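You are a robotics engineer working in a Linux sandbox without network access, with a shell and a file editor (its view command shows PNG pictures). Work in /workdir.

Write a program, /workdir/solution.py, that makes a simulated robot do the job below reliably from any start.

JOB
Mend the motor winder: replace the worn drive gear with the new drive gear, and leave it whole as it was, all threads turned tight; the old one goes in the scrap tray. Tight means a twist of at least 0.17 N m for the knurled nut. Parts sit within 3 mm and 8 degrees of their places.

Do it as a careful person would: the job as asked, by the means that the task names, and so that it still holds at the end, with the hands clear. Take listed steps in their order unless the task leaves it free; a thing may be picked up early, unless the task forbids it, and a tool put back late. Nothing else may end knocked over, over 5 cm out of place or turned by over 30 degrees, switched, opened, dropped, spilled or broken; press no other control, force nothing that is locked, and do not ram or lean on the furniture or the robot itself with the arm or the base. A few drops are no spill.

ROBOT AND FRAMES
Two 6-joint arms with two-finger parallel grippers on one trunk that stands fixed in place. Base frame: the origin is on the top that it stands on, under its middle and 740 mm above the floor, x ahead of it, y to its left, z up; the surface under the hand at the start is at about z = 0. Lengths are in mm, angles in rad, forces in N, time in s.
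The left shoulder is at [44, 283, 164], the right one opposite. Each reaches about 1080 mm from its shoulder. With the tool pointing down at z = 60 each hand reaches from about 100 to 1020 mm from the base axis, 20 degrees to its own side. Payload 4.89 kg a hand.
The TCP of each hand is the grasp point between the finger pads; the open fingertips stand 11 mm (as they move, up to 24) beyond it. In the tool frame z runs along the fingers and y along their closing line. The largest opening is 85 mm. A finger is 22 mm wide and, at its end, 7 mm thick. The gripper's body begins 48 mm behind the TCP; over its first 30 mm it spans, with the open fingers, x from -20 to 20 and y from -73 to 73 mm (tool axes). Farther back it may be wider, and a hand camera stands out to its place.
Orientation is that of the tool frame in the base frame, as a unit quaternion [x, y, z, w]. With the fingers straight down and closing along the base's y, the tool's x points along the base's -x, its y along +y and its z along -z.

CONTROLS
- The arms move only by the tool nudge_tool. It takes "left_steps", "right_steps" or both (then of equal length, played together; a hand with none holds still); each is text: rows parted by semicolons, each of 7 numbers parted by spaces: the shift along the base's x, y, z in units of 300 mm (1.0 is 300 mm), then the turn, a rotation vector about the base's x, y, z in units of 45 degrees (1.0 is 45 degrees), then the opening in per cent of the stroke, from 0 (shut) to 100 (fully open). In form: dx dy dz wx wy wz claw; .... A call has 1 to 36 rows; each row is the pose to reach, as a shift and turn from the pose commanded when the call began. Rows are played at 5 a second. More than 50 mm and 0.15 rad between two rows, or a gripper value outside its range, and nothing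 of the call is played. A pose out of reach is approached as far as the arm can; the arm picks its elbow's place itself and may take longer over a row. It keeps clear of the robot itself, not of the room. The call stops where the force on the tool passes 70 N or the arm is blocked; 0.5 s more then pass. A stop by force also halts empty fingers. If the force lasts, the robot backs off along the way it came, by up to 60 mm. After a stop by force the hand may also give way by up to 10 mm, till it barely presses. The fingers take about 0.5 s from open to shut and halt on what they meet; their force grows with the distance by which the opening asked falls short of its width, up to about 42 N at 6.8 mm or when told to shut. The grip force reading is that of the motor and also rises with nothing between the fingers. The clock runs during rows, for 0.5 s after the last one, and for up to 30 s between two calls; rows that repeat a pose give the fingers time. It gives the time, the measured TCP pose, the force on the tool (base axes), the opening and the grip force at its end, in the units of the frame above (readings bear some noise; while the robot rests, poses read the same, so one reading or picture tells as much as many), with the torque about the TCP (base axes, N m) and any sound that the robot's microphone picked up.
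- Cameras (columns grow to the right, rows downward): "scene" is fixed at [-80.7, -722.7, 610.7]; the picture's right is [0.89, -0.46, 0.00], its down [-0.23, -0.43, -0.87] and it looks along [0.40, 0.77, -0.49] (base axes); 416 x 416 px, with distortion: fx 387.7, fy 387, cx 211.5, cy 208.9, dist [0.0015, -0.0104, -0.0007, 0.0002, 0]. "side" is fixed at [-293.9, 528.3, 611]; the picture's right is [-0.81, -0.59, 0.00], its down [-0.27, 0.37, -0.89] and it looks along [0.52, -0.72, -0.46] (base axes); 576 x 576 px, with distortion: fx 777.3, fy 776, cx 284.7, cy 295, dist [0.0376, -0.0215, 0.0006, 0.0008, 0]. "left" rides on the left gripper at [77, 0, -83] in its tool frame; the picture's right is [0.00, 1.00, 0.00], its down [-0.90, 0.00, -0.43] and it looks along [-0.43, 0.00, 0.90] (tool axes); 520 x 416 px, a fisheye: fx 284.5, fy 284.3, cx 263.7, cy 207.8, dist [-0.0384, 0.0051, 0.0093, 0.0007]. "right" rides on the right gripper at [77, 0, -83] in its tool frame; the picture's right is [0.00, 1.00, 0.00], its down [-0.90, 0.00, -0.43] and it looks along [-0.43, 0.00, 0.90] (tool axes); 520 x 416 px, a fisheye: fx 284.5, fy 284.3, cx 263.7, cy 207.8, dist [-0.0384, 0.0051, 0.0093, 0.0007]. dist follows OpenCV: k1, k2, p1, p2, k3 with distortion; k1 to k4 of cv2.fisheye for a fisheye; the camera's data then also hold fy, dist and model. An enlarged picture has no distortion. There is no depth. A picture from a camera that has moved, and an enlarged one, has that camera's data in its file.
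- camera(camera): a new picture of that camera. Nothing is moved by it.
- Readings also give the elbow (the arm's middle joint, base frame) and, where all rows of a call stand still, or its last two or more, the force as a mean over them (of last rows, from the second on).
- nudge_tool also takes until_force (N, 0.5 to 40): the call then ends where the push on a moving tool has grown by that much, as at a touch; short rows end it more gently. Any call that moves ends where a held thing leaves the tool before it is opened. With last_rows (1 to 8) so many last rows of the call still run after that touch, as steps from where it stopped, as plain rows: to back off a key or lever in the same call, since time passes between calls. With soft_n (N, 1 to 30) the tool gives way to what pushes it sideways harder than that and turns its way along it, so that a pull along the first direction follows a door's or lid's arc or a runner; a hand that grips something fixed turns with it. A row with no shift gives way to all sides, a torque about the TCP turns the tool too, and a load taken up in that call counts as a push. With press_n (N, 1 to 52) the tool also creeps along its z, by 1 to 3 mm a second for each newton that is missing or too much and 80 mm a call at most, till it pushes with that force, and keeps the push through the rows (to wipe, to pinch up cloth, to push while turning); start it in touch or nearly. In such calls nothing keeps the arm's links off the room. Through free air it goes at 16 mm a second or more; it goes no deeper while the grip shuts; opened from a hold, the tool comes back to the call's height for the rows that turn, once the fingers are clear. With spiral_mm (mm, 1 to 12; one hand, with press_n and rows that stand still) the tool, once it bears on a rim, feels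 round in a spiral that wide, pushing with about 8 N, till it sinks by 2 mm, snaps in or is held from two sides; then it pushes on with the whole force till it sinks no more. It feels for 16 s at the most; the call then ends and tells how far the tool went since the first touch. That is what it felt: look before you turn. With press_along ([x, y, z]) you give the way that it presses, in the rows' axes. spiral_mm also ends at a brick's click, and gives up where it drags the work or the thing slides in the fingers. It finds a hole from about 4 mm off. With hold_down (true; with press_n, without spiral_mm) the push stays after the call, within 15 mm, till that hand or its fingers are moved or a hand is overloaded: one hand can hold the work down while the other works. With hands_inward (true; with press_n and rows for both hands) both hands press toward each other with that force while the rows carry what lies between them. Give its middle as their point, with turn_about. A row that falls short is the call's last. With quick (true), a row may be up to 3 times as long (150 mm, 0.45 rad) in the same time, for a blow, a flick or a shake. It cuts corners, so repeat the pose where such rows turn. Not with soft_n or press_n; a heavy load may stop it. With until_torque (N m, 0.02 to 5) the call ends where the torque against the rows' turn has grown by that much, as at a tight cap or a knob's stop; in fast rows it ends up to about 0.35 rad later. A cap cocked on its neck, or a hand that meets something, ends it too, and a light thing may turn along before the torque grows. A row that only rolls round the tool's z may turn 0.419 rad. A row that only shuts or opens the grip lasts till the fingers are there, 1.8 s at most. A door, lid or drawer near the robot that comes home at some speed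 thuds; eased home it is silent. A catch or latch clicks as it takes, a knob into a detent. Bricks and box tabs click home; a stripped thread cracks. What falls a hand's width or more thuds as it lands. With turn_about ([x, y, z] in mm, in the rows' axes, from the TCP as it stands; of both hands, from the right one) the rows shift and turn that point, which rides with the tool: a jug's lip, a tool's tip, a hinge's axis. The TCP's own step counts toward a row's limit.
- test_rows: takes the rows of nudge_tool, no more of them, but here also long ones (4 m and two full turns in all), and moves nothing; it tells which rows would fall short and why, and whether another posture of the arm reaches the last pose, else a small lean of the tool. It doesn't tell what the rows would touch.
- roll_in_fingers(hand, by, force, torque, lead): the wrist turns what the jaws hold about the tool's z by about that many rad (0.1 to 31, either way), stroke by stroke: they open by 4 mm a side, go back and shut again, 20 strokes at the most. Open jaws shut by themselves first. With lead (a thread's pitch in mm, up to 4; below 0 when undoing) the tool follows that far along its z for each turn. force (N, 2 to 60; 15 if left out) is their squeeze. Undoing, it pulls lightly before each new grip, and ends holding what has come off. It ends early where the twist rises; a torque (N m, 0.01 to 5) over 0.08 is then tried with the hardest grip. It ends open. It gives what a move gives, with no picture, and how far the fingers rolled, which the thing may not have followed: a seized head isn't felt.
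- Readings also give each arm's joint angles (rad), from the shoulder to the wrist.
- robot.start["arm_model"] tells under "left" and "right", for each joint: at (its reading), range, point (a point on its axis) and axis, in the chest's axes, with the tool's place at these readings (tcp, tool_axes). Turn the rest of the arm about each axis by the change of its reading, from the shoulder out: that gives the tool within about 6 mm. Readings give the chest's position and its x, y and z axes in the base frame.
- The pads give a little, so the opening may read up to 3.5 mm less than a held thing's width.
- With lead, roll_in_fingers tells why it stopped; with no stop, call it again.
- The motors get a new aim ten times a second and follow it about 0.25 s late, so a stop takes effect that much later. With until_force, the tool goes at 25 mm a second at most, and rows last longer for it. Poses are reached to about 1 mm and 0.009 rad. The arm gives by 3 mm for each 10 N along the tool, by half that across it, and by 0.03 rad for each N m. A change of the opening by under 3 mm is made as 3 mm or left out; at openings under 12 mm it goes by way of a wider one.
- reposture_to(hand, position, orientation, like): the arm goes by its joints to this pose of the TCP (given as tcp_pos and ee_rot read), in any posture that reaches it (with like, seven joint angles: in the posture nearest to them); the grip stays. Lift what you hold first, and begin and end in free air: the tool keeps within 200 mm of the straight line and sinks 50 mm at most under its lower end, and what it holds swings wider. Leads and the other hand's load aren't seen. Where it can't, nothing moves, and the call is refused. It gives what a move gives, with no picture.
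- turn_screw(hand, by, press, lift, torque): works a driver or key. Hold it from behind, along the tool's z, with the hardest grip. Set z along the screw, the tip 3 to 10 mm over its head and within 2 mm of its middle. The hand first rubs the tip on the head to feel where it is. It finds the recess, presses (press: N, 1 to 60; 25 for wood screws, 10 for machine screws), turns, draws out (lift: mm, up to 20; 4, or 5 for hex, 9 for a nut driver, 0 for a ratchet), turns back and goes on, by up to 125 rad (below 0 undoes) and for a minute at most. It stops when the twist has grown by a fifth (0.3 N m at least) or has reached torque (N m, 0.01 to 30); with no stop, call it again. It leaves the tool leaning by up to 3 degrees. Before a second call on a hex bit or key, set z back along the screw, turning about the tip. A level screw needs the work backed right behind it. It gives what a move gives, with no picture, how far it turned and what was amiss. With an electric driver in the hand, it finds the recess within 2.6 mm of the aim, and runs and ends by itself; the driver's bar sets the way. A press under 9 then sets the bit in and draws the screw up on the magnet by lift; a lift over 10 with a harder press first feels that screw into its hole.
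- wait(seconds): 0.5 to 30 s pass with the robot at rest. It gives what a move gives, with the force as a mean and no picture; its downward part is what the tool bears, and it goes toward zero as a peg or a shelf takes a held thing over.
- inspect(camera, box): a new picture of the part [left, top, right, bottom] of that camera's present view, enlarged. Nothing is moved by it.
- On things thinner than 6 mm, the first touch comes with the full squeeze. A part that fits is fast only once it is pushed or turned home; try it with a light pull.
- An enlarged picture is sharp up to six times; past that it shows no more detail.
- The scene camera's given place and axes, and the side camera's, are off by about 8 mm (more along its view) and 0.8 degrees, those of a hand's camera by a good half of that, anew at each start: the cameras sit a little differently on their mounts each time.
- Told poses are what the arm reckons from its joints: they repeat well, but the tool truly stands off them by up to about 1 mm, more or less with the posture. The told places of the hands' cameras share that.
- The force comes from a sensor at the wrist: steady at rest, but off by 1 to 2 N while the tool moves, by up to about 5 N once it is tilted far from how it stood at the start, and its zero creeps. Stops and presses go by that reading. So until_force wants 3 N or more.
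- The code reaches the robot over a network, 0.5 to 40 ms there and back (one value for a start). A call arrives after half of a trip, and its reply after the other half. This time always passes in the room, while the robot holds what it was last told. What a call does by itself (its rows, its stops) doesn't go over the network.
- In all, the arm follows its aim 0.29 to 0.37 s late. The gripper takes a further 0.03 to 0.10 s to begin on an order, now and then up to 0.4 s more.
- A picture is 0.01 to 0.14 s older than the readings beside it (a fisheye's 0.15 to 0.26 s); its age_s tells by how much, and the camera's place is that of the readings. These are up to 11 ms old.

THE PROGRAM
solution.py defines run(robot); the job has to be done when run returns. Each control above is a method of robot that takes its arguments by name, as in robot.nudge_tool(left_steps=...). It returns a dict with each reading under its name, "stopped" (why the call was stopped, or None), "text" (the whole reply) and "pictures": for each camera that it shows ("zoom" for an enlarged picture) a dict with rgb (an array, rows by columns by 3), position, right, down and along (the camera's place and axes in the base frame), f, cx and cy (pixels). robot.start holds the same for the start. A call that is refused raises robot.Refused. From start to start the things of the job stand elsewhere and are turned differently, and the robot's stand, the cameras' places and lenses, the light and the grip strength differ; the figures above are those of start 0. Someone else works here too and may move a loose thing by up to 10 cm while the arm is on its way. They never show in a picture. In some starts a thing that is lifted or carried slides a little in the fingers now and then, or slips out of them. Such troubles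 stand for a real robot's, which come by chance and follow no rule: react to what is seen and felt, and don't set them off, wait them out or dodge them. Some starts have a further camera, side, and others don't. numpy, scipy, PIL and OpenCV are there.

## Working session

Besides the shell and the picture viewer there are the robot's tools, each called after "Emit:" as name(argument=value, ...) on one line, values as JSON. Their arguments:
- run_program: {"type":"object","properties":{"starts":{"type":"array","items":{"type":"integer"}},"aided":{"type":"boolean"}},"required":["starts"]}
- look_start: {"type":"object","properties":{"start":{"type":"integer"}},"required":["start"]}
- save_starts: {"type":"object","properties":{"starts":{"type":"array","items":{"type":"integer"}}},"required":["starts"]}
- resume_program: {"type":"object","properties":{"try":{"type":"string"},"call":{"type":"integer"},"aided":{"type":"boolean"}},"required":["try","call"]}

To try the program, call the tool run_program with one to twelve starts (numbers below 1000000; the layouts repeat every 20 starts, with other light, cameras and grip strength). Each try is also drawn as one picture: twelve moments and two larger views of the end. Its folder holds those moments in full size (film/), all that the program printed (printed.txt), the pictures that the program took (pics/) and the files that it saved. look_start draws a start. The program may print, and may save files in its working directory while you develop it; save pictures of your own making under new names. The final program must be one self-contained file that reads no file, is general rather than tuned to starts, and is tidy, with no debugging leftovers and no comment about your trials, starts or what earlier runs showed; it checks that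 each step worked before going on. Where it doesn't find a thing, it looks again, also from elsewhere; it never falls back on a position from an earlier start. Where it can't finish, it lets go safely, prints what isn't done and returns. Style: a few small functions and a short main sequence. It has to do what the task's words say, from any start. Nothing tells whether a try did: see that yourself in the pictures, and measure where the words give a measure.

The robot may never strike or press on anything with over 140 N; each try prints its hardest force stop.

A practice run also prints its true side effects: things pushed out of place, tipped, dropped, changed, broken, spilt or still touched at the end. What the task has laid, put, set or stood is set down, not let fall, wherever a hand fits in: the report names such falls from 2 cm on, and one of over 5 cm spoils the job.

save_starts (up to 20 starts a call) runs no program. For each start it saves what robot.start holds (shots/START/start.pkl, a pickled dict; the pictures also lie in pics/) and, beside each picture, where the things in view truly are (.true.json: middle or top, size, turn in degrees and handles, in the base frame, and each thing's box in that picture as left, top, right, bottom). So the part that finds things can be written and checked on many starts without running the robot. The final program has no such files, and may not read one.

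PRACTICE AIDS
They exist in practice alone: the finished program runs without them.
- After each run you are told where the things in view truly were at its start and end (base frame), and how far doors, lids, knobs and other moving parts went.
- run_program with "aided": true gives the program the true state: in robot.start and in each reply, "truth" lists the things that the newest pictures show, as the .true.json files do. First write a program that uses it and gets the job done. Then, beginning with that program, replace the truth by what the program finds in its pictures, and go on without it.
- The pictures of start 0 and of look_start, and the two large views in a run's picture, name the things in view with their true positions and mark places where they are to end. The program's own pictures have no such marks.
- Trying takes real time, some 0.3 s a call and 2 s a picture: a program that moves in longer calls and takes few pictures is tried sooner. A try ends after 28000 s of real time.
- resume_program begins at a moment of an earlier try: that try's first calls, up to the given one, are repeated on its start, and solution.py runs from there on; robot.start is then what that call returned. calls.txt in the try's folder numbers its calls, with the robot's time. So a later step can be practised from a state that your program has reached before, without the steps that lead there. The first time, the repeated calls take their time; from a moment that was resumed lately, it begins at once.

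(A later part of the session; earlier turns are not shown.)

```bash
cd /workdir && cat mk.sh tail.py lg.sh mock.py dv2.py dv.py
```

```text
#!/bin/bash
# mk.sh [run step [last]]
cd /workdir; cat a_vision.py b_job.py > core.py; cat core.py tail.py > solution.py
if [ -n "$2" ]; then echo "_RESUME = ('$1', $2); _LAST = ${3:-None}" >> solution.py; grep "=== STEP $2 " runs/$1/log.txt; else echo "_RESUME = None; _LAST = ${1:-None}" >> solution.py; fi
python -c "import ast;ast.parse(open('solution.py').read())"


# ================================================================ development only
import pickle as _pk, sys as _sys, time as _time, traceback as _tb
_log = open('log.txt', 'w')
_REC = dict(views=[], fits=[], states={})
def _say(*a): print(*a, file=_log, flush=True)
def _who():
    f, out = _sys._getframe(2), []
    while f:
        n = f.f_code.co_name
        if not n.startswith(('_', '<')) and n not in ('run', 'play', 'main'): out.append(n)
        if n == 'run': break
        f = f.f_back
    return '.'.join(out[:4][::-1])
def _p(T):
    l = np.degrees(rotvec(pose(yaw=-heading(T)) @ T))
    return '%.1f %.1f %.1f y%.1f t(%.1f %.1f)' % (*T[:3, 3], heading(T), l[0], l[1])
class _Proxy:
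    def __init__(s, r, n=0): s._r, s.n, s.start, s.Refused, s.truth = r, n, r.start, r.Refused, None
    def __getattr__(s, name):
        def _call(**k):
            s.n += 1
            try: o = getattr(s._r, name)(**k)
            except Exception as e:
                _say(s.n, _who(), name, 'EXC', str(e)[:200]); raise
            opt = {a: b for a, b in k.items() if not a.endswith('steps')}
            if name == 'test_rows': _say(s.n, _who(), 'TEST', o['text'][:90].replace('\n', ' '))
            elif name in ('inspect', 'camera'):
                s.truth = o.get('truth')
                _say(s.n, _who(), 'PIC', '; '.join('%s %s y%s t%s f%s' % (t['name'][:9], [int(v) for v in t['centre']], t['yaw'], t['tilt'], t['foot_top_z'][0]) for t in s.truth or [] if 'centre' in t and any(w in t['name'] for w in _WATCH)))
            else:
                extra = [l for l in o['text'].split('\n') if l and not l.startswith(('left', 'right_', 'chest', 'time', 'head', 'right joints', 'stopped', 'stops so'))]
                _say(s.n, _who(), 't%.0f' % o['time'], _p(told_pose(o)), 'F', o['right_force'], 'Tz', o['right_torque'][2], 'op', o['right_opening'], opt or '', ('STOP ' + o['stopped'][:90]) if o['stopped'] else '', ' '.join(extra)[:250])
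            return o
        return _call
_WATCH = ['drive', 'tray']
_look0, _track0 = Hand.look, track
def _look(s, point, radius):
    v = _look0(s, point, radius); v.n = s.robot.n
    _REC['views'].append(dict(n=v.n, who=_who(), f=v.f, c=v.centre, told=v.told, opening=s.reply['right_opening'], truth=s.robot.truth, point=point, radius=radius))
    _REC['mounting'] = (s.mounting.camera, s.mounting.tilt)
    return v
Hand.look = _look
def _name(shape): return [k for k, v in globals().items() if v is shape][0]
def _track(view, shape, guess, *a, **k):
    q, T = _track0(view, shape, guess, *a, **k)
    _say('    FIT', _name(shape), '%.2f' % q, _p(T), ' from guess', _p(inv(guess) @ T), ' in hand', _p(inv(view.tool) @ T))
    _REC['fits'].append(dict(n=view.n, shape=_name(shape), guess=guess, T=T, q=q, who=_who()))
    return q, T
track = _track
def _dump(job):
    r, job.hand.robot = job.hand.robot, None
    d = {k: v for k, v in job.__dict__.items()}
    import copy
    b = _pk.dumps(_plain(d)); job.hand.robot = r
    return b
def _plain(d):
    h = d['hand']
    return dict(things={k: (t.pose, t.seat) for k, t in _things(d).items()}, held=d['held'], free=d['table'] and d['table'].free,
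                hand=dict(opening=h.opening, lens=h.lens, told_camera=h.told_camera), mounting=(h.mounting.camera, h.mounting.tilt))
def _things(d): return {t.name: t for v in d.values() for t in (v if isinstance(v, list) else [v]) if isinstance(t, Thing)}
def run(robot):
    first = 0
    if _RESUME:
        n, blob = _pk.load(open('/workdir/runs/%s/rec.pkl' % _RESUME[0], 'rb'))['states'][_RESUME[1]]; st = _pk.loads(blob); first = _RESUME[1]
        real = robot.start; px = _Proxy(robot, n); px.start = dict(real, pictures=dict(right=st['hand']['lens'])); job = Job(px)
        job.hand.__dict__.update(st['hand']); job.hand.mounting = Mounting(*st['mounting']); job.held = st['held']
        for k, t in _things(job.__dict__).items(): t.pose, t.seat = st['things'][k]
        job.table = Table.__new__(Table); job.table.free = st['free']; job.table.things = list(_things(job.__dict__).values())
    else:
        px = _Proxy(robot); job = Job(px)
    try:
        for i, (step, *arguments) in list(enumerate(plan(job)))[first:_LAST]:
            _REC['states'][i] = (px.n, _dump(job))
            name = arguments[0].name if arguments else ''
            _WATCH[:] = [name.split()[0 if 'gear' in name else -1], 'tray' if 'worn' in name else '#'] if name else ['new', 'tray']
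            _say('=== STEP', i, arguments[1].__name__ if arguments else step.__name__, name, 'after call', px.n, 'cpu %.0f' % _time.process_time())
            step(*arguments)
        print('finished', px.n, job.hand.reply['time'])
    except Exception:
        _say(_tb.format_exc()); print('step', i, 'call', px.n, _tb.format_exc().split('\n')[-2])
    finally:
        _pk.dump(_REC, open('rec.pkl', 'wb'))
#!/bin/bash
# lg.sh run from-step to-step
awk -v a=$2 -v b=${3:-$2} '/^=== STEP/{s=$3} s>=a && s<=b' /workdir/runs/$1/log.txt | sed -E 's/ [a-z_]+\.([a-z_]+\.[a-z_]+\.[a-z_]+) / \1 /; s/STOP stopped in row ([0-9]+) \(right hand\): (.{22}).*(heard.*)/STOP\1 \2 \3/; s/STOP stopped in row ([0-9]+) \(right hand\): (.{22}).*/STOP\1 \2/; s/until_//; s/, /,/g; s/bring\.//' | grep -v "look t[0-9]" | cut -c1-${W:-170}
import sys,pickle,os,numpy as np
os.makedirs('/tmp/mock',exist_ok=True); src=open('/workdir/solution.py').read(); V=pickle.load(open('/workdir/shots/4/start.pkl','rb')); os.chdir('/tmp/mock')
import types; m=types.ModuleType('sol'); sys.modules['sol']=m; exec(compile(src,'/workdir/solution.py','exec'),m.__dict__); g=m.__dict__
pose,inv,norm,Rotation=g['pose'],g['inv'],g['norm'],g['Rotation']
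JOB=[]
ji=m.Job.__init__
def init(s,r): ji(s,r); JOB.append(s)
m.Job.__init__=init
class Fake:
    Refused=RuntimeError
    def __init__(s): s.start=V; s.T=m.told_pose(V); s.op=85; s.t=0; s.tw=0; s.turned=0; s.cam=inv(s.T)@m.camera_pose(V['pictures']['right'])
    def rep(s,stopped=None):
        return dict(time=s.t,right_tcp_pos=s.T[:3,3].round(1).tolist(),right_ee_rot=Rotation.from_matrix(s.T[:3,:3]*[-1,1,-1]).as_quat().tolist(),right_force=[0,0,0],right_torque=[0,0,s.tw],right_opening=s.op,stopped=stopped,text='')
    def nudge_tool(s,right_steps,left_steps=None,until_force=None,until_torque=None,**k):
        rows=np.array([[float(v) for v in r.split()] for r in right_steps.split(';')]); assert len(rows)<=36,len(rows); assert 0<=rows[:,6].min() and rows[:,6].max()<=100
        if left_steps: assert len(left_steps.split(';'))==len(rows)
        P=np.r_[[[0,0,0]],rows[:,:3]*300]; R=Rotation.from_rotvec(np.r_[[[0,0,0]],rows[:,3:6]*np.pi/4]); d=norm(np.diff(P,axis=0),axis=1); a=(R[1:]*R[:-1].inv()).magnitude()
        assert d.max()<=50 and ((a<=.15)|((a<=.419)&(d<1e-6))).all(),(d,a)
        y0=m.heading(s.T); s.T=s.T.copy(); s.T[:3,3]+=P[-1]; s.T[:3,:3]=R[-1].as_matrix()@s.T[:3,:3]; s.t+=.2*len(rows)+.5; st=None; j=JOB[0]
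        assert -112<m.heading(s.T)<215,m.heading(s.T)
        f=sys._getframe(); part=None
        while f and part is None: part=f.f_locals.get('part'); f=f.f_back
        if rows[-1,6]==0:
            s.op=part.width or 14
            if until_force and P[-1,2]<0:
                p=s.T@j.held; floor=0
                if part.seat is not None and norm((p-part.seat)[:2,3])<3: floor=part.seat[2,3]+(5.5 if part.shape is m.NUT else 0); s.turned=0
                elif norm((p-j.tray.pose)[:2,3])<30: floor=4
                if p[2,3]<floor: s.T[2,3]+=floor-p[2,3]; st='force'
            if until_torque:
                s.turned+=1
                if s.turned>=7: s.T=pose(*s.T[:3,3],60); st='torque'; s.tw=.05
            elif s.tw and rows[-1,5]<0: s.tw+=.054
        else: s.op=rows[-1,6]*.85; s.tw=0
        return s.rep(st)
    def test_rows(s,right_steps): assert len(right_steps.split(';'))<=36; return dict(text='every row is in reach')
    def wait(s,seconds): return s.rep()
    def inspect(s,camera,box):
        assert 0<=box[0]<box[2]<=520 and 0<=box[1]<box[3]<=416,box
        C=s.T@s.cam; return dict(pictures=dict(zoom=dict(rgb=np.zeros((520,520,3),np.uint8)+100,f=200,cx=260,cy=260,position=C[:3,3],right=C[:3,0],down=C[:3,1],along=C[:3,2])))
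g['_track0']=lambda view,shape,guess,*a,**k:(.9,guess)
AT={id(m.WINDER):pose(252,60),id(m.TRAY):pose(290,279,0,25),id(m.GEAR):pose(362,8,0,39)}
g['search']=lambda view,shape,*a,**k:[(.9,AT.get(id(shape),pose(150,-100)))]
g['calibrate']=lambda views,rough:rough
m.View.agreement=lambda s,shape:.9
m.run(Fake())
from dv import *
import core
def rec(run):
    d=pickle.load(open(f'runs/{run}/rec.pkl','rb')); mo=Mounting(*d['mounting']); V={}
    files=sorted(glob.glob(f'runs/{run}/pics/*_zoom.png')); files=files[-len(d['views']):]
    for r,fn in zip(d['views'],files):
        p=dict(rgb=cv2.imread(fn)[...,::-1].copy(),f=r['f'],cx=r['c'][0],cy=r['c'][1]); v=View(p,r['told'],r['opening'],mo); v.p=p; v.r=r; V[r['n']]=v
    return V,d
import pickle, glob, time, sys, json
from core import *
np.set_printoptions(precision=2,suppress=True,linewidth=200)
def read(s,side='right'):
    T=np.eye(4); T[:3,:3]=Rotation.from_quat(s[side+'_ee_rot']).as_matrix(); T[:3,3]=s[side+"_tcp_pos"]; return T@np.diag([-1.,1,-1,1])
def campose(p):
    C=np.eye(4); C[:3,:3]=Rotation.from_matrix(np.array([p['right'],p['down'],p['along']]).T).as_matrix(); C[:3,3]=p['position']; return C
def load(run):
    d=pickle.load(open(f'runs/{run}/log.pkl','rb')); m0=inv(read(d['start']))@campose(d['cam0']); V=[]; truth={}; mo=Mounting(m0,np.eye(4))
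    for p in d['pics']:
        T=campose(p)@inv(m0); T[:3,3]=p['tcp'][:3,3]
        v=View(p,T,p['opening'],mo); v.tag=p['tag']; v.p=p; V.append(v)
        truth.update({t['name']:t for t in p['truth'] if 'centre' in t or 'top' in t})
    return V,truth
def overlay(v,shape,S=2,crop=False,size=520):
    im=cv2.resize(v.p['rgb'],None,fx=S,fy=S,interpolation=cv2.INTER_CUBIC)
    seen,q,n,w=v.edges(shape,2); uv=v.project(shape.points[seen]); r=np.abs(((uv-q)*n).sum(1))
    for u,rr,ww in zip(uv,r,w): cv2.circle(im,tuple(np.round((u+.5)*S-.5).astype(int).tolist()),1,(0,255,0) if rr<.8 and ww>.2 else (255,0,255),-1)
    if crop and len(uv):
        c=(uv.min(0)+uv.max(0))/2*S; h=np.ptp(uv,axis=0).max()/2*S+20; im=cv2.getRectSubPix(im,(int(2*h),int(2*h)),tuple(c.tolist()))
    return cv2.resize(im,(size,size),interpolation=cv2.INTER_AREA if im.shape[0]>size else cv2.INTER_CUBIC)
def mont(ims,cols,out='m1.png'):
    ims=list(ims)
    while len(ims)%cols: ims.append(0*ims[0])
    cv2.imwrite(out,np.vstack([np.hstack(ims[i:i+cols]) for i in range(0,len(ims),cols)])[...,::-1])
def xy(T): return np.array([*T[:3,3],heading(T)])

def loadcal(s):
    V,tr=load(f'011_start{s}'); c,t,W=pickle.load(open('M.pkl','rb'))[s]; V[0].mounting.camera=np.diag([-1.,1,-1,1])@c; V[0].mounting.tilt=t; return V,tr,W
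GO=edge(ring(24,corners=48),8)
```

```bash
cd /workdir && ./mk.sh && python mock.py && ls runs && ls runs/012* && nproc
```

```text
finished 404 485.9999999999988
002_start4
003_start4
004_start4
005_start4
006_start1
006_start11
006_start12
006_start13
006_start17
006_start18
006_start5
006_start7
007_start4
008_start4
009_start4
010_start4
011_start100
011_start101
011_start102
011_start103
011_start104
011_start105
011_start106
011_start107
011_start108
011_start109
011_start110
011_start111
012_start4
013_start1
013_start11
013_start4
014_start0
014_start1
014_start2
calls.txt
film
film.png
log.txt
pics
printed.txt
rec.pkl
solution.py
2
```

View /workdir/start0/pics/000_scene.png

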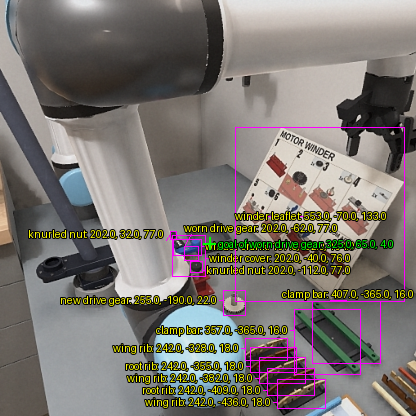

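Emit:
run_program(starts=[20,22,23,25,26,27], aided=true)

```text
start 20: the program ran to its end; ended at 474 s after 309 calls; force stops 0; side effects: none; picture: runs/015_start20/film.png
truly, at the start (base frame, mm): double gear middle [202.0, -30.0, 56.0], turned -90.0 degrees; new drive gear middle [255.0, -190.0, 22.0], turned -25.0 degrees; winder cover middle [202.0, -40.0, 76.0], turned -90.0 degrees; winder crank middle [197.0, -62.0, 104.0], turned 180.0 degrees; knurled nut middle [202.0, 32.0, 77.0], turned -90.0 degrees; knurled nut middle [202.0, -112.0, 77.0], turned -90.0 degrees; worn drive gear middle [202.0, -62.0, 77.0], turned -90.0 degrees; scrap tray top [325.0, 65.0, 4.0], turned 82.0 degrees; winder leaflet middle [553.0, -70.0, 133.0], turned -90.0 degrees; scrap tray middle [325.0, 65.0, 15.0], turned 82.0 degrees; clamp bar middle [407.0, -365.0, 16.0], turned 0.0 degrees; clamp bar middle [357.0, -365.0, 16.0], turned 0.0 degrees
truly, at the end (base frame, mm): double gear middle [202.0, -30.0, 56.0], turned -90.0 degrees; new drive gear middle [202.0, -62.0, 77.0], turned 0.0 degrees; winder cover middle [436.0, 234.0, 10.0], turned -74.0 degrees; winder crank middle [357.0, -132.0, 16.0], turned -150.0 degrees; knurled nut middle [279.0, 190.0, 7.0], turned 14.0 degrees; knurled nut middle [350.0, -59.0, 7.0], turned 14.0 degrees; worn drive gear middle [325.0, 65.0, 26.0], turned -90.0 degrees; scrap tray top [325.0, 65.0, 4.0], turned 82.0 degrees; winding hook middle [202.0, 2.0, 38.0], turned to 0.0 degrees (shut 0.0, open 360.0); scrap tray middle [325.0, 65.0, 15.0], turned 82.0 degrees; winder leaflet middle [553.0, -70.0, 133.0], turned -90.0 degrees
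truly, parts that move: winding hook turns from 0 (shut) to 360 (open) degrees: 0 at the start, 0 to 0 on the way, 0 at the end
step 7 call 309 <run_path>.Trouble: the cover was not found

start 22: the program ran to its end; ended at 626 s after 431 calls; force stops 0; side effects: none; picture: runs/015_start22/film.png
truly, at the start (base frame, mm): double gear middle [252.0, 70.0, 56.0], turned -90.0 degrees; new drive gear middle [240.0, -112.0, 22.0], turned 83.0 degrees; winder cover middle [252.0, 60.0, 76.0], turned -90.0 degrees; winder crank middle [247.0, 38.0, 104.0], turned 180.0 degrees; knurled nut middle [252.0, 132.0, 77.0], turned -90.0 degrees; knurled nut middle [252.0, -12.0, 77.0], turned -90.0 degrees; worn drive gear middle [252.0, 38.0, 77.0], turned -90.0 degrees; scrap tray top [192.0, 254.0, 4.0], turned -75.0 degrees; winder leaflet middle [528.0, 97.0, 133.0], turned -83.0 degrees; winding hook middle [252.0, 102.0, 38.0], turned to 0.0 degrees (shut 0.0, open 360.0); clamp bar middle [457.0, -265.0, 16.0], turned 0.0 degrees; scrap tray middle [192.0, 254.0, 15.0], turned -75.0 degrees; clamp bar middle [407.0, -265.0, 16.0], turned 0.0 degrees
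truly, at the end (base frame, mm): double gear middle [252.0, 70.0, 56.0], turned -90.0 degrees; new drive gear middle [252.0, 38.0, 77.0], turned 90.0 degrees; winder cover middle [252.0, 60.0, 75.0], turned -90.0 degrees; winder crank middle [247.0, 38.0, 104.0], turned 180.0 degrees; knurled nut middle [252.0, 132.0, 77.0], turned -30.0 degrees; knurled nut middle [252.0, -12.0, 77.0], turned -151.0 degrees; worn drive gear middle [194.0, 256.0, 26.0], turned -136.0 degrees; scrap tray top [192.0, 254.0, 4.0], turned -75.0 degrees; scrap tray middle [192.0, 254.0, 15.0], turned -75.0 degrees; winder leaflet middle [528.0, 97.0, 133.0], turned -83.0 degrees; wing rib middle [292.0, -228.0, 18.0], turned -90.0 degrees; root rib middle [292.0, -255.0, 18.0], turned -90.0 degrees; wing rib middle [292.0, -282.0, 18.0], turned -90.0 degrees; clamp bar middle [407.0, -265.0, 16.0], turned 0.0 degrees; root rib middle [292.0, -309.0, 18.0], turned -90.0 degrees; clamp bar middle [457.0, -265.0, 16.0], turned 0.0 degrees
truly, parts that move: winding hook turns from 0 (shut) to 360 (open) degrees: 0 at the start, 0 to 0 on the way, 0 at the end
finished 431 626.1

start 23: the program ran to its end; ended at 593 s after 392 calls; force stops 0; side effects: none; picture: runs/015_start23/film.png
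truly, at the start (base frame, mm): double gear middle [252.0, 20.0, 56.0], turned -90.0 degrees; new drive gear middle [216.0, -168.0, 22.0], turned -17.0 degrees; winder cover middle [252.0, 10.0, 76.0], turned -90.0 degrees; winder crank middle [247.0, -12.0, 104.0], turned 180.0 degrees; knurled nut middle [252.0, 82.0, 77.0], turned -90.0 degrees; knurled nut middle [252.0, -62.0, 77.0], turned -90.0 degrees; worn drive gear middle [252.0, -12.0, 77.0], turned -90.0 degrees; scrap tray top [369.0, 87.0, 4.0], turned 143.0 degrees; winder leaflet middle [584.0, 12.0, 133.0], turned -93.0 degrees; clamp bar middle [457.0, -315.0, 16.0], turned 0.0 degrees; clamp bar middle [407.0, -315.0, 16.0], turned 0.0 degrees; scrap tray middle [369.0, 87.0, 15.0], turned 143.0 degrees; wing rib middle [292.0, -278.0, 18.0], turned -90.0 degrees; root rib middle [292.0, -305.0, 18.0], turned -90.0 degrees; winding hook middle [252.0, 52.0, 38.0], turned to 0.0 degrees (shut 0.0, open 360.0); wing rib middle [292.0, -332.0, 18.0], turned -90.0 degrees
truly, at the end (base frame, mm): double gear middle [252.0, 20.0, 56.0], turned -90.0 degrees; new drive gear middle [252.0, -12.0, 77.0], turned 0.0 degrees; winder cover middle [252.0, 10.0, 75.0], turned -90.0 degrees; winder crank middle [248.0, -12.0, 104.0], turned -180.0 degrees; knurled nut middle [252.0, 82.0, 77.0], turned 139.0 degrees; knurled nut middle [252.0, -62.0, 77.0], turned 140.0 degrees; worn drive gear middle [369.0, 87.0, 26.0], turned -90.0 degrees; scrap tray top [369.0, 87.0, 4.0], turned 143.0 degrees; scrap tray middle [369.0, 87.0, 15.0], turned 143.0 degrees; wing rib middle [292.0, -278.0, 18.0], turned -90.0 degrees; root rib middle [292.0, -305.0, 18.0], turned -90.0 degrees; winder leaflet middle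 [584.0, 12.0, 133.0], turned -93.0 degrees; wing rib middle [292.0, -332.0, 18.0], turned -90.0 degrees; clamp bar middle [407.0, -315.0, 16.0], turned 0.0 degrees; root rib middle [292.0, -359.0, 18.0], turned -90.0 degrees; clamp bar middle [457.0, -315.0, 16.0], turned 0.0 degrees
truly, parts that move: winding hook turns from 0 (shut) to 360 (open) degrees: 0 at the start, 0 to 0 on the way, 0 at the end
finished 392 593.0

start 25: the program ran to its end; ended at 603 s after 406 calls; force stops 0; side effects: none; picture: runs/015_start25/film.png
truly, at the start (base frame, mm): double gear middle [202.0, -30.0, 56.0], turned -90.0 degrees; new drive gear middle [361.0, -200.0, 22.0], turned 74.0 degrees; winder cover middle [202.0, -40.0, 76.0], turned -90.0 degrees; winder crank middle [197.0, -62.0, 104.0], turned 180.0 degrees; knurled nut middle [202.0, 32.0, 77.0], turned -90.0 degrees; knurled nut middle [202.0, -112.0, 77.0], turned -90.0 degrees; worn drive gear middle [202.0, -62.0, 77.0], turned -90.0 degrees; scrap tray top [130.0, 104.0, 4.0], turned -117.0 degrees; winder leaflet middle [493.0, 65.0, 133.0], turned -94.0 degrees; clamp bar middle [407.0, -365.0, 16.0], turned 0.0 degrees; clamp bar middle [357.0, -365.0, 16.0], turned 0.0 degrees
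truly, at the end (base frame, mm): double gear middle [202.0, -30.0, 56.0], turned -90.0 degrees; new drive gear middle [202.0, -62.0, 77.0], turned 90.0 degrees; winder cover middle [202.0, -40.0, 75.0], turned -90.0 degrees; winder crank middle [198.0, -62.0, 104.0], turned 180.0 degrees; knurled nut middle [202.0, 32.0, 77.0], turned 175.0 degrees; knurled nut middle [202.0, -112.0, 77.0], turned 141.0 degrees; worn drive gear middle [130.0, 105.0, 26.0], turned -90.0 degrees; scrap tray top [130.0, 104.0, 4.0], turned -117.0 degrees; winding hook middle [202.0, 2.0, 38.0], turned to 0.0 degrees (shut 0.0, open 360.0); scrap tray middle [130.0, 104.0, 15.0], turned -117.0 degrees; wing rib middle [242.0, -328.0, 18.0], turned -90.0 degrees; winder leaflet middle [493.0, 65.0, 133.0], turned -94.0 degrees; root rib middle [242.0, -355.0, 18.0], turned -90.0 degrees; wing rib middle [242.0, -382.0, 18.0], turned -90.0 degrees; clamp bar middle [357.0, -365.0, 16.0], turned 0.0 degrees; root rib middle [242.0, -409.0, 18.0], turned -90.0 degrees
truly, parts that move: winding hook turns from 0 (shut) to 360 (open) degrees: 0 at the start, 0 to 0 on the way, 0 at the end
finished 406 602.9

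start 26: the program ran to its end; ended at 641 s after 414 calls; force stops 0; side effects: none; picture: runs/015_start26/film.png
truly, at the start (base frame, mm): double gear middle [202.0, -30.0, 56.0], turned -90.0 degrees; new drive gear middle [299.0, 51.0, 22.0], turned -146.0 degrees; winder cover middle [202.0, -40.0, 76.0], turned -90.0 degrees; winder crank middle [197.0, -62.0, 104.0], turned 180.0 degrees; knurled nut middle [202.0, 32.0, 77.0], turned -90.0 degrees; knurled nut middle [202.0, -112.0, 77.0], turned -90.0 degrees; worn drive gear middle [202.0, -62.0, 77.0], turned -90.0 degrees; scrap tray top [165.0, 161.0, 4.0], turned -68.0 degrees; winder leaflet middle [488.0, 52.0, 133.0], turned -88.0 degrees; clamp bar middle [407.0, -365.0, 16.0], turned 0.0 degrees; clamp bar middle [357.0, -365.0, 16.0], turned 0.0 degrees
truly, at the end (base frame, mm): double gear middle [202.0, -30.0, 56.0], turned -90.0 degrees; new drive gear middle [202.0, -62.0, 77.0], turned -90.0 degrees; winder cover middle [203.0, -40.0, 75.0], turned -90.0 degrees; winder crank middle [198.0, -61.0, 104.0], turned -180.0 degrees; knurled nut middle [202.0, 32.0, 77.0], turned 143.0 degrees; knurled nut middle [202.0, -112.0, 77.0], turned -153.0 degrees; worn drive gear middle [165.0, 161.0, 26.0], turned -90.0 degrees; scrap tray top [165.0, 161.0, 4.0], turned -68.0 degrees; winding hook middle [202.0, 2.0, 38.0], turned to 0.0 degrees (shut 0.0, open 360.0); scrap tray middle [165.0, 161.0, 15.0], turned -68.0 degrees; wing rib middle [242.0, -328.0, 18.0], turned -90.0 degrees; winder leaflet middle [488.0, 52.0, 133.0], turned -88.0 degrees; root rib middle [242.0, -355.0, 18.0], turned -90.0 degrees; wing rib middle [242.0, -382.0, 18.0], turned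 -90.0 degrees; clamp bar middle [357.0, -365.0, 16.0], turned 0.0 degrees; root rib middle [242.0, -409.0, 18.0], turned -90.0 degrees
truly, parts that move: winding hook turns from 0 (shut) to 360 (open) degrees: 0 at the start, 0 to 0 on the way, 0 at the end
finished 414 641.4

start 27: the program ran to its end; ended at 601 s after 389 calls; force stops 0; side effects: none; picture: runs/015_start27/film.png
truly, at the start (base frame, mm): double gear middle [202.0, -30.0, 56.0], turned -90.0 degrees; new drive gear middle [266.0, -208.0, 22.0], turned -35.0 degrees; winder cover middle [202.0, -40.0, 76.0], turned -90.0 degrees; winder crank middle [197.0, -62.0, 104.0], turned 180.0 degrees; knurled nut middle [202.0, 32.0, 77.0], turned -90.0 degrees; knurled nut middle [202.0, -112.0, 77.0], turned -90.0 degrees; worn drive gear middle [202.0, -62.0, 77.0], turned -90.0 degrees; scrap tray top [251.0, 132.0, 4.0], turned -106.0 degrees; winder leaflet middle [427.0, 55.0, 133.0], turned -90.0 degrees; clamp bar middle [407.0, -365.0, 16.0], turned 0.0 degrees; clamp bar middle [357.0, -365.0, 16.0], turned 0.0 degrees; wing rib middle [242.0, -328.0, 18.0], turned -90.0 degrees
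truly, at the end (base frame, mm): double gear middle [202.0, -30.0, 56.0], turned -90.0 degrees; new drive gear middle [202.0, -62.0, 77.0], turned 0.0 degrees; winder cover middle [202.0, -40.0, 75.0], turned -90.0 degrees; winder crank middle [198.0, -62.0, 104.0], turned 180.0 degrees; knurled nut middle [202.0, 32.0, 77.0], turned -153.0 degrees; knurled nut middle [202.0, -112.0, 77.0], turned 178.0 degrees; worn drive gear middle [251.0, 133.0, 26.0], turned -90.0 degrees; scrap tray top [251.0, 132.0, 4.0], turned -106.0 degrees; scrap tray middle [251.0, 132.0, 15.0], turned -106.0 degrees; winder leaflet middle [427.0, 55.0, 133.0], turned -90.0 degrees; wing rib middle [242.0, -328.0, 18.0], turned -90.0 degrees; root rib middle [242.0, -355.0, 18.0], turned -90.0 degrees; wing rib middle [242.0, -382.0, 18.0], turned -90.0 degrees; clamp bar middle [357.0, -365.0, 16.0], turned 0.0 degrees; root rib middle [242.0, -409.0, 18.0], turned -90.0 degrees; clamp bar middle [407.0, -365.0, 16.0], turned 0.0 degrees
truly, parts that move: winding hook turns from 0 (shut) to 360 (open) degrees: 0 at the start, 0 to 0 on the way, 0 at the end
finished 389 600.5
```

```bash
cd /workdir && for r in runs/015_*; do echo $r; grep -c . $r/log.txt; grep -E "find\.survey|left the tool|thud|EXC" $r/log.txt | cut -c1-200 | head -8; done; W=190 ./lg.sh 015_start20 7 7
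```

```text
runs/015_start20
357
166 bring.take_off.feel t297 202.5 -20.3 121.6 y90.1 t(0.2 -0.0) F [-0.1, -0.1, -0.1] Tz -0.02 op 0.0 {'until_force': 12} STOP stopped in row 7 (right hand): the held thing left the tool; the commande
169 find.survey.travel.go t302 265.1 10.0 399.9 y-0.0 t(0.1 11.8) F [0.0, 0.9, 0.6] Tz 0.01 op 36.0   
170 bring.find.survey.look t303 265.3 10.0 399.8 y0.1 t(0.1 11.9) F [-0.2, 0.9, 0.7] Tz 0.0 op 36.0   
171 bring.find.survey.look PIC winder co [202, -40, 76] y-90.0 t0 f66.0
172 bring.find.survey.look t304 265.2 10.0 399.8 y0.1 t(0.1 11.9) F [-0.1, 0.9, 0.5] Tz 0.01 op 36.0   
173 bring.find.survey.look PIC winder co [202, -40, 76] y-90.0 t0 f66.0
174 bring.find.survey.look t305 265.3 10.0 399.8 y0.1 t(0.1 11.9) F [-0.2, 0.8, 0.7] Tz 0.01 op 36.0   
175 bring.find.survey.look PIC winder co [202, -40, 76] y-90.0 t0 f66.0
runs/015_start22
476
runs/015_start23
431
runs/015_start25
445
runs/015_start26
455
205 find.survey.travel.go t344 265.4 9.9 399.2 y0.0 t(-0.1 12.2) F [-0.1, 0.0, -0.4] Tz -0.02 op 33.9   
206 bring.find.survey.look t345 265.6 10.0 399.3 y-0.1 t(-0.1 12.4) F [0.1, 0.1, -0.5] Tz 0.0 op 33.9   
207 bring.find.survey.look PIC new drive [305, 38, 22] y-147.0 t0 f0.0
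208 bring.find.survey.look t346 265.5 10.0 399.3 y-0.1 t(-0.1 12.4) F [0.0, 0.1, -0.6] Tz -0.02 op 33.9   
209 bring.find.survey.look PIC new drive [305, 38, 22] y-147.0 t0 f0.0
210 bring.find.survey.look t347 265.5 10.0 399.3 y-0.1 t(-0.1 12.4) F [-0.1, 0.3, -0.6] Tz 0.0 op 33.9   
211 bring.find.survey.look PIC new drive [305, 38, 22] y-147.0 t0 f0.0
runs/015_start27
428
=== STEP 7 put_on cover after call 237 cpu 66
238 fetch.travel.go t390 202.4 -40.1 150.0 y129.6 t(0.3 -0.3) F [0.0,0.2,0.3] Tz 0.0 op 43.5   
239 fetch.choose.reaches TEST every row is in reach
240 fetch.travel.go t392 350.2 237.4 150.2 y120.3 t(-0.0 0.3) F [0.1,0.2,0.3] Tz 0.0 op 43.5   
242 fetch.sees.look PIC winder co [360,220,10] y-60.0 t0 f0.0
    FIT COVER 0.92 360.5 220.2 0.0 y29.9 t(-0.0 0.0)  from guess 0.2 0.0 0.0 y-0.0 t(-0.0 0.0)  in hand -19.9 -0.1 -150.1 y-90.3 t(0.0 0.1)
243 fetch.grasp.go t394 350.9 237.9 53.2 y119.7 t(0.0 0.2) F [0.3,0.7,0.7] Tz 0.02 op 43.5   
245 grasp.sees.look PIC winder co [436,234,10] y-74.0 t0 f0.0
    FIT COVER 0.04 361.7 222.5 0.0 y27.9 t(-0.0 0.0)  from guess 2.2 1.3 0.0 y-2.0 t(0.0 -0.0)  in hand -18.7 -1.7 -53.0 y-91.9 t(0.0 0.2)
246 let_go.rise.go t397 350.6 237.7 150.0 y119.7 t(-0.1 -0.1) F [0.3,0.3,0.1] Tz -0.02 op 43.9   
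247 survey.travel.go t401 265.2 10.1 399.7 y-0.2 t(-0.0 12.0) F [0.1,1.2,0.2] Tz 0.01 op 43.5   
249 find.survey.look PIC winder co [436,234,10] y-74.0 t0 f0.0
251 find.survey.look PIC winder co [436,234,10] y-74.0 t0 f0.0
253 find.survey.look PIC winder co [436,234,10] y-74.0 t0 f0.0
255 find.look PIC winder co [436,234,10] y-74.0 t0 f0.0
257 find.look PIC winder co [436,234,10] y-74.0 t0 f0.0
259 find.look PIC winder co [436,234,10] y-74.0 t0 f0.0
261 find.look PIC winder co [436,234,10] y-74.0 t0 f0.0
263 find.look PIC winder co [436,234,10] y-74.0 t0 f0.0
265 find.look PIC winder co [436,234,10] y-74.0 t0 f0.0
267 find.look PIC winder co [436,234,10] y-74.0 t0 f0.0
268 survey.travel.go t426 249.6 -70.8 370.5 y-0.0 t(0.3 8.1) F [0.1,0.9,0.3] Tz 0.02 op 43.5   
270 find.survey.look PIC winder co [436,234,10] y-74.0 t0 f0.0
272 find.survey.look PIC winder co [436,234,10] y-74.0 t0 f0.0
274 find.survey.look PIC winder co [436,234,10] y-74.0 t0 f0.0
276 find.look PIC winder co [436,234,10] y-74.0 t0 f0.0
278 find.look PIC winder co [436,234,10] y-74.0 t0 f0.0
280 find.look PIC winder co [436,234,10] y-74.0 t0 f0.0
282 find.look PIC winder co [436,234,10] y-74.0 t0 f0.0
284 find.look PIC winder co [436,234,10] y-74.0 t0 f0.0
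286 find.look PIC winder co [436,234,10] y-74.0 t0 f0.0
288 find.look PIC winder co [436,234,10] y-74.0 t0 f0.0
289 survey.travel.go t451 329.9 60.4 379.5 y0.1 t(0.0 18.2) F [0.3,1.4,0.1] Tz 0.06 op 43.5   
291 find.survey.look PIC winder co [436,234,10] y-74.0 t0 f0.0
293 find.survey.look PIC winder co [436,234,10] y-74.0 t0 f0.0
295 find.survey.look PIC winder co [436,234,10] y-74.0 t0 f0.0
297 find.look PIC winder co [436,234,10] y-74.0 t0 f0.0
299 find.look PIC winder co [436,234,10] y-74.0 t0 f0.0
301 find.look PIC winder co [436,234,10] y-74.0 t0 f0.0
303 find.look PIC winder co [436,234,10] y-74.0 t0 f0.0
305 find.look PIC winder co [436,234,10] y-74.0 t0 f0.0
307 find.look PIC winder co [436,234,10] y-74.0 t0 f0.0
309 find.look PIC winder co [436,234,10] y-74.0 t0 f0.0
Traceback (most recent call last):
  File "solution.py",line 842,in bring
    (self.take_off if part.pose[2,3] > 50 else self.fetch)(part)
    ~~~~~~~~~~~~~~~~~~~~~~~~~~~~~~~~~~~~~~~~~~~~~~~~~~~~~~~^^^^^^
  File "solution.py",line 709,in fetch
    self.grasp(part,self.grip_near(part,goal))
    ~~~~~~~~~~^^^^^^^^^^^^^^^^^^^^^^^^^^^^^^^^^^
  File "solution.py",line 678,in grasp
    raise Lost(f"the {part.name} has moved")
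<run_path>.Lost: the cover has moved

During handling of the above exception,another exception occurred:

Traceback (most recent call last):
  File "solution.py",line 946,in run
    step(*arguments)
    ~~~~^^^^^^^^^^^^
  File "solution.py",line 848,in bring
    self.find(part)
    ~~~~~~~~~^^^^^^
  File "solution.py",line 632,in find
    raise Trouble(f"the {thing.name} was not found")
<run_path>.Trouble: the cover was not found
```

View /workdir/runs/015_start20/film.png

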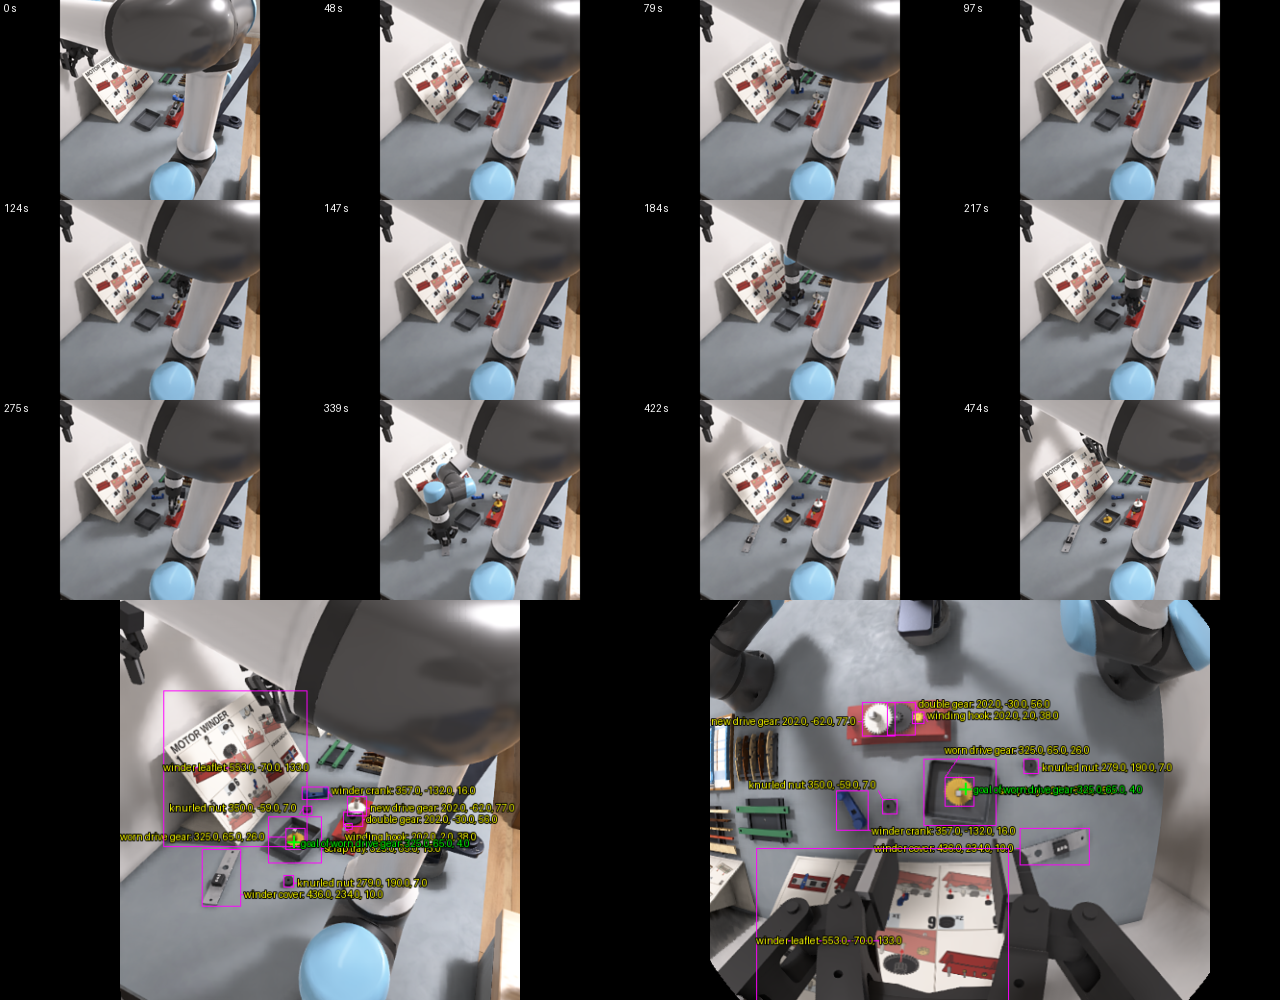

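```bash
cd /workdir && W=200 ./lg.sh 015_start20 5 5; echo; W=200 ./lg.sh 015_start26 6 6 | head -40
```

```text
=== STEP 5 scrap worn gear after call 194 cpu 60
195 take_off.travel.go t344 202.0 -62.2 149.7 y89.7 t(0.2 -0.3) F [0.7,0.6,0.1] Tz -0.02 op 27.9   
196 take_off.grasp.go t345 202.0 -62.0 119.8 y89.7 t(0.0 0.0) F [0.3,0.5,0.5] Tz 0.0 op 27.9   
198 grasp.sees.look PIC worn driv [202,-62,77] y-90.0 t0 f55.0; scrap tra [325,65,15] y82.0 t0 f0.0
    FIT GEAR 0.73 202.4 -61.8 55.0 y0.1 t(-0.0 -0.0)  from guess 0.1 0.3 -0.0 y0.2 t(-0.0 -0.0)  in hand 0.0 -0.2 -64.9 y-89.7 t(-0.0 0.2)
199 take_off.grasp.go t347 202.7 -61.5 110.7 y90.2 t(0.0 0.2) F [0.4,0.2,0.5] Tz 0.01 op 27.9   
200 take_off.grasp.feel t348 202.6 -61.7 97.1 y90.2 t(0.2 -0.4) F [0.2,0.4,0.4] Tz -0.01 op 27.9 {'force': 8}  
201 shut_on.shut.open t349 202.5 -61.7 97.1 y90.2 t(0.2 -0.4) F [-0.4,0.6,0.5] Tz -0.01 op 13.9   
202 take_off.feel t351 202.4 -62.0 119.8 y90.2 t(0.2 -0.4) F [0.1,0.3,-0.4] Tz -0.03 op 13.9 {'force': 12}  
203 take_off.rise.go t352 202.4 -62.2 150.2 y90.2 t(0.2 -0.4) F [-0.1,0.6,0.0] Tz -0.03 op 13.9   
204 scrap.choose.reaches TEST every row is in reach
205 scrap.travel.go t354 324.8 64.8 149.6 y90.2 t(0.4 0.1) F [0.4,-0.1,-0.1] Tz -0.01 op 13.9   
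207 scrap.sees.look PIC worn driv [325,64,129] y-90.0 t0 f107.0; scrap tra [325,65,15] y82.0 t0 f0.0
    FIT TRAY 0.81 324.7 65.0 0.0 y82.0 t(0.0 0.0)  from guess 0.0 0.3 0.0 y0.1 t(-0.0 0.0)  in hand 0.2 -0.5 -149.6 y-8.2 t(-0.3 0.0)
208 scrap.set_down.go t356 325.1 65.9 91.5 y90.2 t(0.2 0.1) F [0.0,0.6,-0.2] Tz 0.0 op 13.9   
210 set_down.see_held.look PIC worn driv [325,66,71] y-90.0 t1 f49.0; scrap tra [325,65,15] y82.0 t0 f0.0
    FIT GEAR 0.65 324.9 65.5 49.0 y0.0 t(-0.7 -0.1)  from guess 0.0 -0.0 -0.2 y-0.1 t(-0.3 -0.0)  in hand -0.4 0.0 -42.3 y-90.2 t(-0.7 -0.1)
211 scrap.set_down.feel t360 325.4 65.8 46.1 y90.2 t(0.2 0.1) F [0.5,0.4,1.5] Tz 0.01 op 13.9 {'force': 4} STOP13 the force on the tool 
212 scrap.set_down.open t362 325.4 65.8 46.0 y90.2 t(0.2 0.1) F [0.3,0.4,0.3] Tz 0.01 op 25.8   
213 set_down.rise.go t363 324.9 65.6 149.9 y90.2 t(0.3 -0.0) F [0.4,0.0,0.1] Tz -0.02 op 25.8   
215 scrap.sees.look PIC worn driv [325,65,26] y-90.0 t0 f4.0; scrap tra [325,65,15] y82.0 t0 f0.0
    FIT TRAY 0.84 324.8 65.2 -0.0 y82.1 t(0.0 0.0)  from guess 0.2 -0.1 -0.0 y0.1 t(0.0 0.0)  in hand -0.8 -0.6 -149.9 y-8.1 t(-0.3 0.0)
217 scrap.sees.look PIC worn driv [325,65,26] y-90.0 t0 f4.0; scrap tra [325,65,15] y82.0 t0 f0.0
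    FIT GEAR 0.79 325.5 65.4 4.0 y0.0 t(-0.0 0.0)  from guess 0.2 0.1 -0.0 y0.0 t(-0.0 0.0)  in hand -0.5 -1.3 -146.0 y-90.2 t(-0.1 -0.3)

=== STEP 6 put_on new gear after call 195 cpu 49
196 fetch.travel.go t336 202.1 -39.8 149.9 y90.2 t(-0.0 -0.3) F [0.0,0.4,0.5] Tz 0.0 op 33.9   
197 fetch.choose.reaches TEST every row is in reach
198 fetch.travel.go t338 299.5 51.7 150.3 y45.3 t(0.2 0.4) F [-0.3,0.3,0.1] Tz -0.01 op 33.9   
200 fetch.sees.look PIC new drive [299,51,22] y-146.0 t0 f0.0
    FIT GEAR 0.78 299.6 51.3 0.0 y45.0 t(-0.0 -0.0)  from guess -0.5 -0.2 0.0 y-0.0 t(-0.0 0.0)  in hand 0.4 -1.1 -150.4 y-0.3 t(-0.3 -0.2)
201 fetch.grasp.go t340 300.2 51.2 65.0 y33.5 t(-0.2 0.1) F [0.3,-0.7,2.8] Tz -0.01 op 33.9   
203 grasp.sees.look PIC new drive [305,38,22] y-147.0 t0 f0.0
    FIT GEAR 0.11 299.8 48.8 0.0 y28.1 t(-0.0 -0.0)  from guess -1.2 -2.2 -0.0 y-5.7 t(-0.0 0.0)  in hand -1.4 -1.9 -64.4 y-5.4 t(0.3 -0.0)
204 let_go.rise.go t343 299.4 51.0 149.6 y33.5 t(-0.2 0.1) F [-0.6,0.4,-0.5] Tz -0.01 op 33.9   
205 survey.travel.go t344 265.4 9.9 399.2 y0.0 t(-0.1 12.2) F [-0.1,0.0,-0.4] Tz -0.02 op 33.9   
207 find.survey.look PIC new drive [305,38,22] y-147.0 t0 f0.0
209 find.survey.look PIC new drive [305,38,22] y-147.0 t0 f0.0
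211 find.survey.look PIC new drive [305,38,22] y-147.0 t0 f0.0
213 find.look PIC new drive [305,38,22] y-147.0 t0 f0.0
215 find.look PIC new drive [305,38,22] y-147.0 t0 f0.0
216 fetch.travel.go t356 202.7 -40.2 151.0 y-0.1 t(-0.3 0.3) F [-0.2,0.2,0.6] Tz 0.0 op 33.9   
217 fetch.choose.reaches TEST every row is in reach
218 fetch.travel.go t357 305.5 40.0 149.5 y33.8 t(-0.3 -0.3) F [-0.7,-0.2,0.6] Tz -0.02 op 33.9   
220 fetch.sees.look PIC new drive [305,38,22] y-147.0 t0 f0.0
    FIT GEAR 0.85 305.1 38.5 0.0 y33.5 t(-0.0 -0.0)  from guess -1.0 -0.6 0.0 y-0.0 t(-0.0 -0.0)  in hand -2.6 -0.5 -149.6 y-0.2 t(0.2 0.6)
221 fetch.grasp.go t360 304.8 39.0 64.2 y33.7 t(0.0 0.0) F [-0.7,0.0,1.1] Tz 0.0 op 33.9   
223 grasp.sees.look PIC new drive [305,38,22] y-147.0 t0 f0.0
    FIT GEAR 0.84 305.0 38.3 0.0 y33.5 t(-0.0 -0.0)  from guess -0.2 -0.1 0.0 y-0.0 t(0.0 -0.0)  in hand -0.3 -0.7 -64.1 y-0.2 t(-0.1 0.1)
224 fetch.grasp.go t362 304.8 38.0 55.6 y33.4 t(0.2 0.3) F [-0.5,0.1,0.6] Tz -0.01 op 33.9   
225 fetch.grasp.feel t363 305.4 38.1 42.6 y33.4 t(-0.1 0.0) F [-0.7,0.0,0.7] Tz 0.0 op 33.9 {'force': 8}  
226 shut_on.shut.open t364 305.3 38.1 42.6 y33.4 t(-0.1 0.0) F [-0.4,0.1,0.7] Tz 0.0 op 14.0   
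227 fetch.rise.go t366 305.3 38.5 149.4 y33.4 t(-0.1 0.0) F [-0.3,0.2,-0.4] Tz -0.02 op 14.0   
228 put_on.travel.go t368 203.1 -62.3 149.9 y90.2 t(-0.4 0.2) F [0.0,0.6,0.1] Tz -0.01 op 14.0   
229 put_on.go t369 202.2 -61.5 132.3 y89.7 t(0.1 -0.2) F [-0.4,0.2,0.6] Tz 0.0 op 14.0   
231 put_on.see_held.look PIC new drive [202,-62,111] y-90.0 t0 f89.0
    FIT GEAR 0.75 202.2 -61.6 89.9 y89.9 t(0.3 -0.1)  from guess -0.1 -0.2 0.2 y0.0 t(0.4 0.1)  in hand -0.3 0.1 -42.4 y0.2 t(0.4 0.2)
232 put_on.go t371 202.3 -61.7 121.4 y89.7 t(-0.4 0.2) F [-0.2,0.1,0.5] Tz 0.0 op 14.0   
233 put_on.feel t373 202.4 -61.7 97.6 y89.7 t(-0.2 -0.1) F [-0.5,0.1,1.4] Tz -0.01 op 14.0 {'force': 6} STOP8 the force on the tool 
234 put_on.open t374 202.4 -61.8 97.5 y89.7 t(-0.4 -0.1) F [-0.4,0.3,0.9] Tz -0.01 op 24.2   
235 let_go.rise.go t375 202.5 -61.4 149.8 y89.7 t(-0.4 -0.2) F [-0.5,-0.1,-0.2] Tz -0.01 op 24.2   
```

```bash
cd /workdir && for r in runs/015_*; do echo $r; grep -E "tighten" $r/log.txt | awk '{for(i=1;i<=NF;i++) if($i=="Tz") printf "%s ",$(i+1)} END{print ""}'; grep FIT $r/log.txt | awk '{printf "%s:%s ",substr($2,1,2),$3} END{print ""}';  grep -E "heard" $r/log.txt | sed -E 's/^([0-9]+ [a-z_.]+).*(heard.*)/\1 \2/' | cut -c1-150; grep -c spiral $r/log.txt; done
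```

```text
runs/015_start20

CR:0.78 CR:0.73 NU:0.84 NU:0.95 NU:0.86 NU:0.93 CO:0.84 CO:0.84 CO:0.84 GE:0.73 TR:0.81 GE:0.65 TR:0.84 GE:0.79 GE:0.92 GE:0.88 GE:0.71 CO:0.92 CO:0.04 
0
runs/015_start22
0.14 0.19 0.25 0.26 0.32 0.42 0.05 0.1 0.11 0.14 0.17 0.22 0.35 0.35 
CR:0.83 CR:0.79 NU:0.75 NU:0.93 NU:0.83 NU:0.89 CO:0.85 CO:0.85 GE:0.71 TR:0.62 GE:0.54 GE:0.55 TR:0.62 GE:0.54 GE:0.65 TR:0.61 GE:0.54 TR:0.65 GE:0.75 GE:0.84 GE:0.90 GE:0.69 CO:0.95 CO:0.94 CO:0.86 NU:0.87 NU:0.82 NU:0.92 NU:0.79 NU:0.78 NU:0.91 CR:0.95 CR:0.91 CR:0.74 
0
runs/015_start23
0.37 0.42 -0.04 0.07 0.1 0.15 0.13 0.13 0.29 0.22 0.3 0.27 0.41 0.45 
CR:0.81 CR:0.61 NU:0.83 NU:0.91 NU:0.89 NU:0.87 CO:0.80 CO:0.84 GE:0.73 TR:0.64 GE:0.64 TR:0.75 GE:0.73 GE:0.80 GE:0.87 GE:0.72 CO:0.90 CO:0.89 CO:0.85 NU:0.85 NU:0.86 NU:0.93 NU:0.70 NU:0.68 NU:0.87 CR:0.93 CR:0.88 CR:0.74 
0
runs/015_start25
0.04 0.07 -0.01 0.1 0.1 0.15 0.25 0.27 0.31 0.25 0.4 0.44 0.09 0.08 0.09 0.13 0.26 0.35 0.25 0.23 0.3 0.21 0.19 0.1 0.05 0.1 0.4 0.44 
CR:0.77 CR:0.70 NU:0.84 NU:0.96 NU:0.81 NU:0.89 CO:0.86 CO:0.88 GE:0.71 TR:0.79 GE:0.62 TR:0.77 GE:0.74 GE:0.84 GE:0.85 GE:0.69 CO:0.95 CO:0.94 CO:0.85 NU:0.88 NU:0.90 NU:0.88 NU:0.91 NU:0.75 NU:0.77 CR:0.87 CR:0.89 CR:0.74 
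0
runs/015_start26
0.13 0.25 0.24 0.28 0.39 0.04 0.03 0.1 0.14 0.16 0.17 0.21 0.29 0.26 0.28 0.4 
CR:0.83 CR:0.70 NU:0.80 NU:0.85 NU:0.81 NU:0.80 CO:0.78 CO:0.83 GE:0.72 TR:0.74 GE:0.62 TR:0.76 GE:0.75 GE:0.78 GE:0.11 GE:0.85 GE:0.84 GE:0.75 CO:0.88 CO:0.90 CO:0.85 NU:0.79 NU:0.85 NU:0.82 NU:0.69 NU:0.77 NU:0.81 CR:0.94 CR:0.83 CR:0.66 
0
runs/015_start27
0.19 0.2 0.34 0.39 0.19 0.12 0.2 0.23 0.29 0.41 
CR:0.82 CR:0.67 NU:0.76 NU:0.91 NU:0.82 NU:0.87 CO:0.86 CO:0.89 GE:0.74 TR:0.76 GE:0.60 TR:0.79 GE:0.73 GE:0.85 GE:0.87 GE:0.67 CO:0.94 CO:0.92 CO:0.86 NU:0.83 NU:0.88 NU:0.82 NU:0.84 NU:0.84 NU:0.81 CR:0.96 CR:0.88 CR:0.72 
0
```

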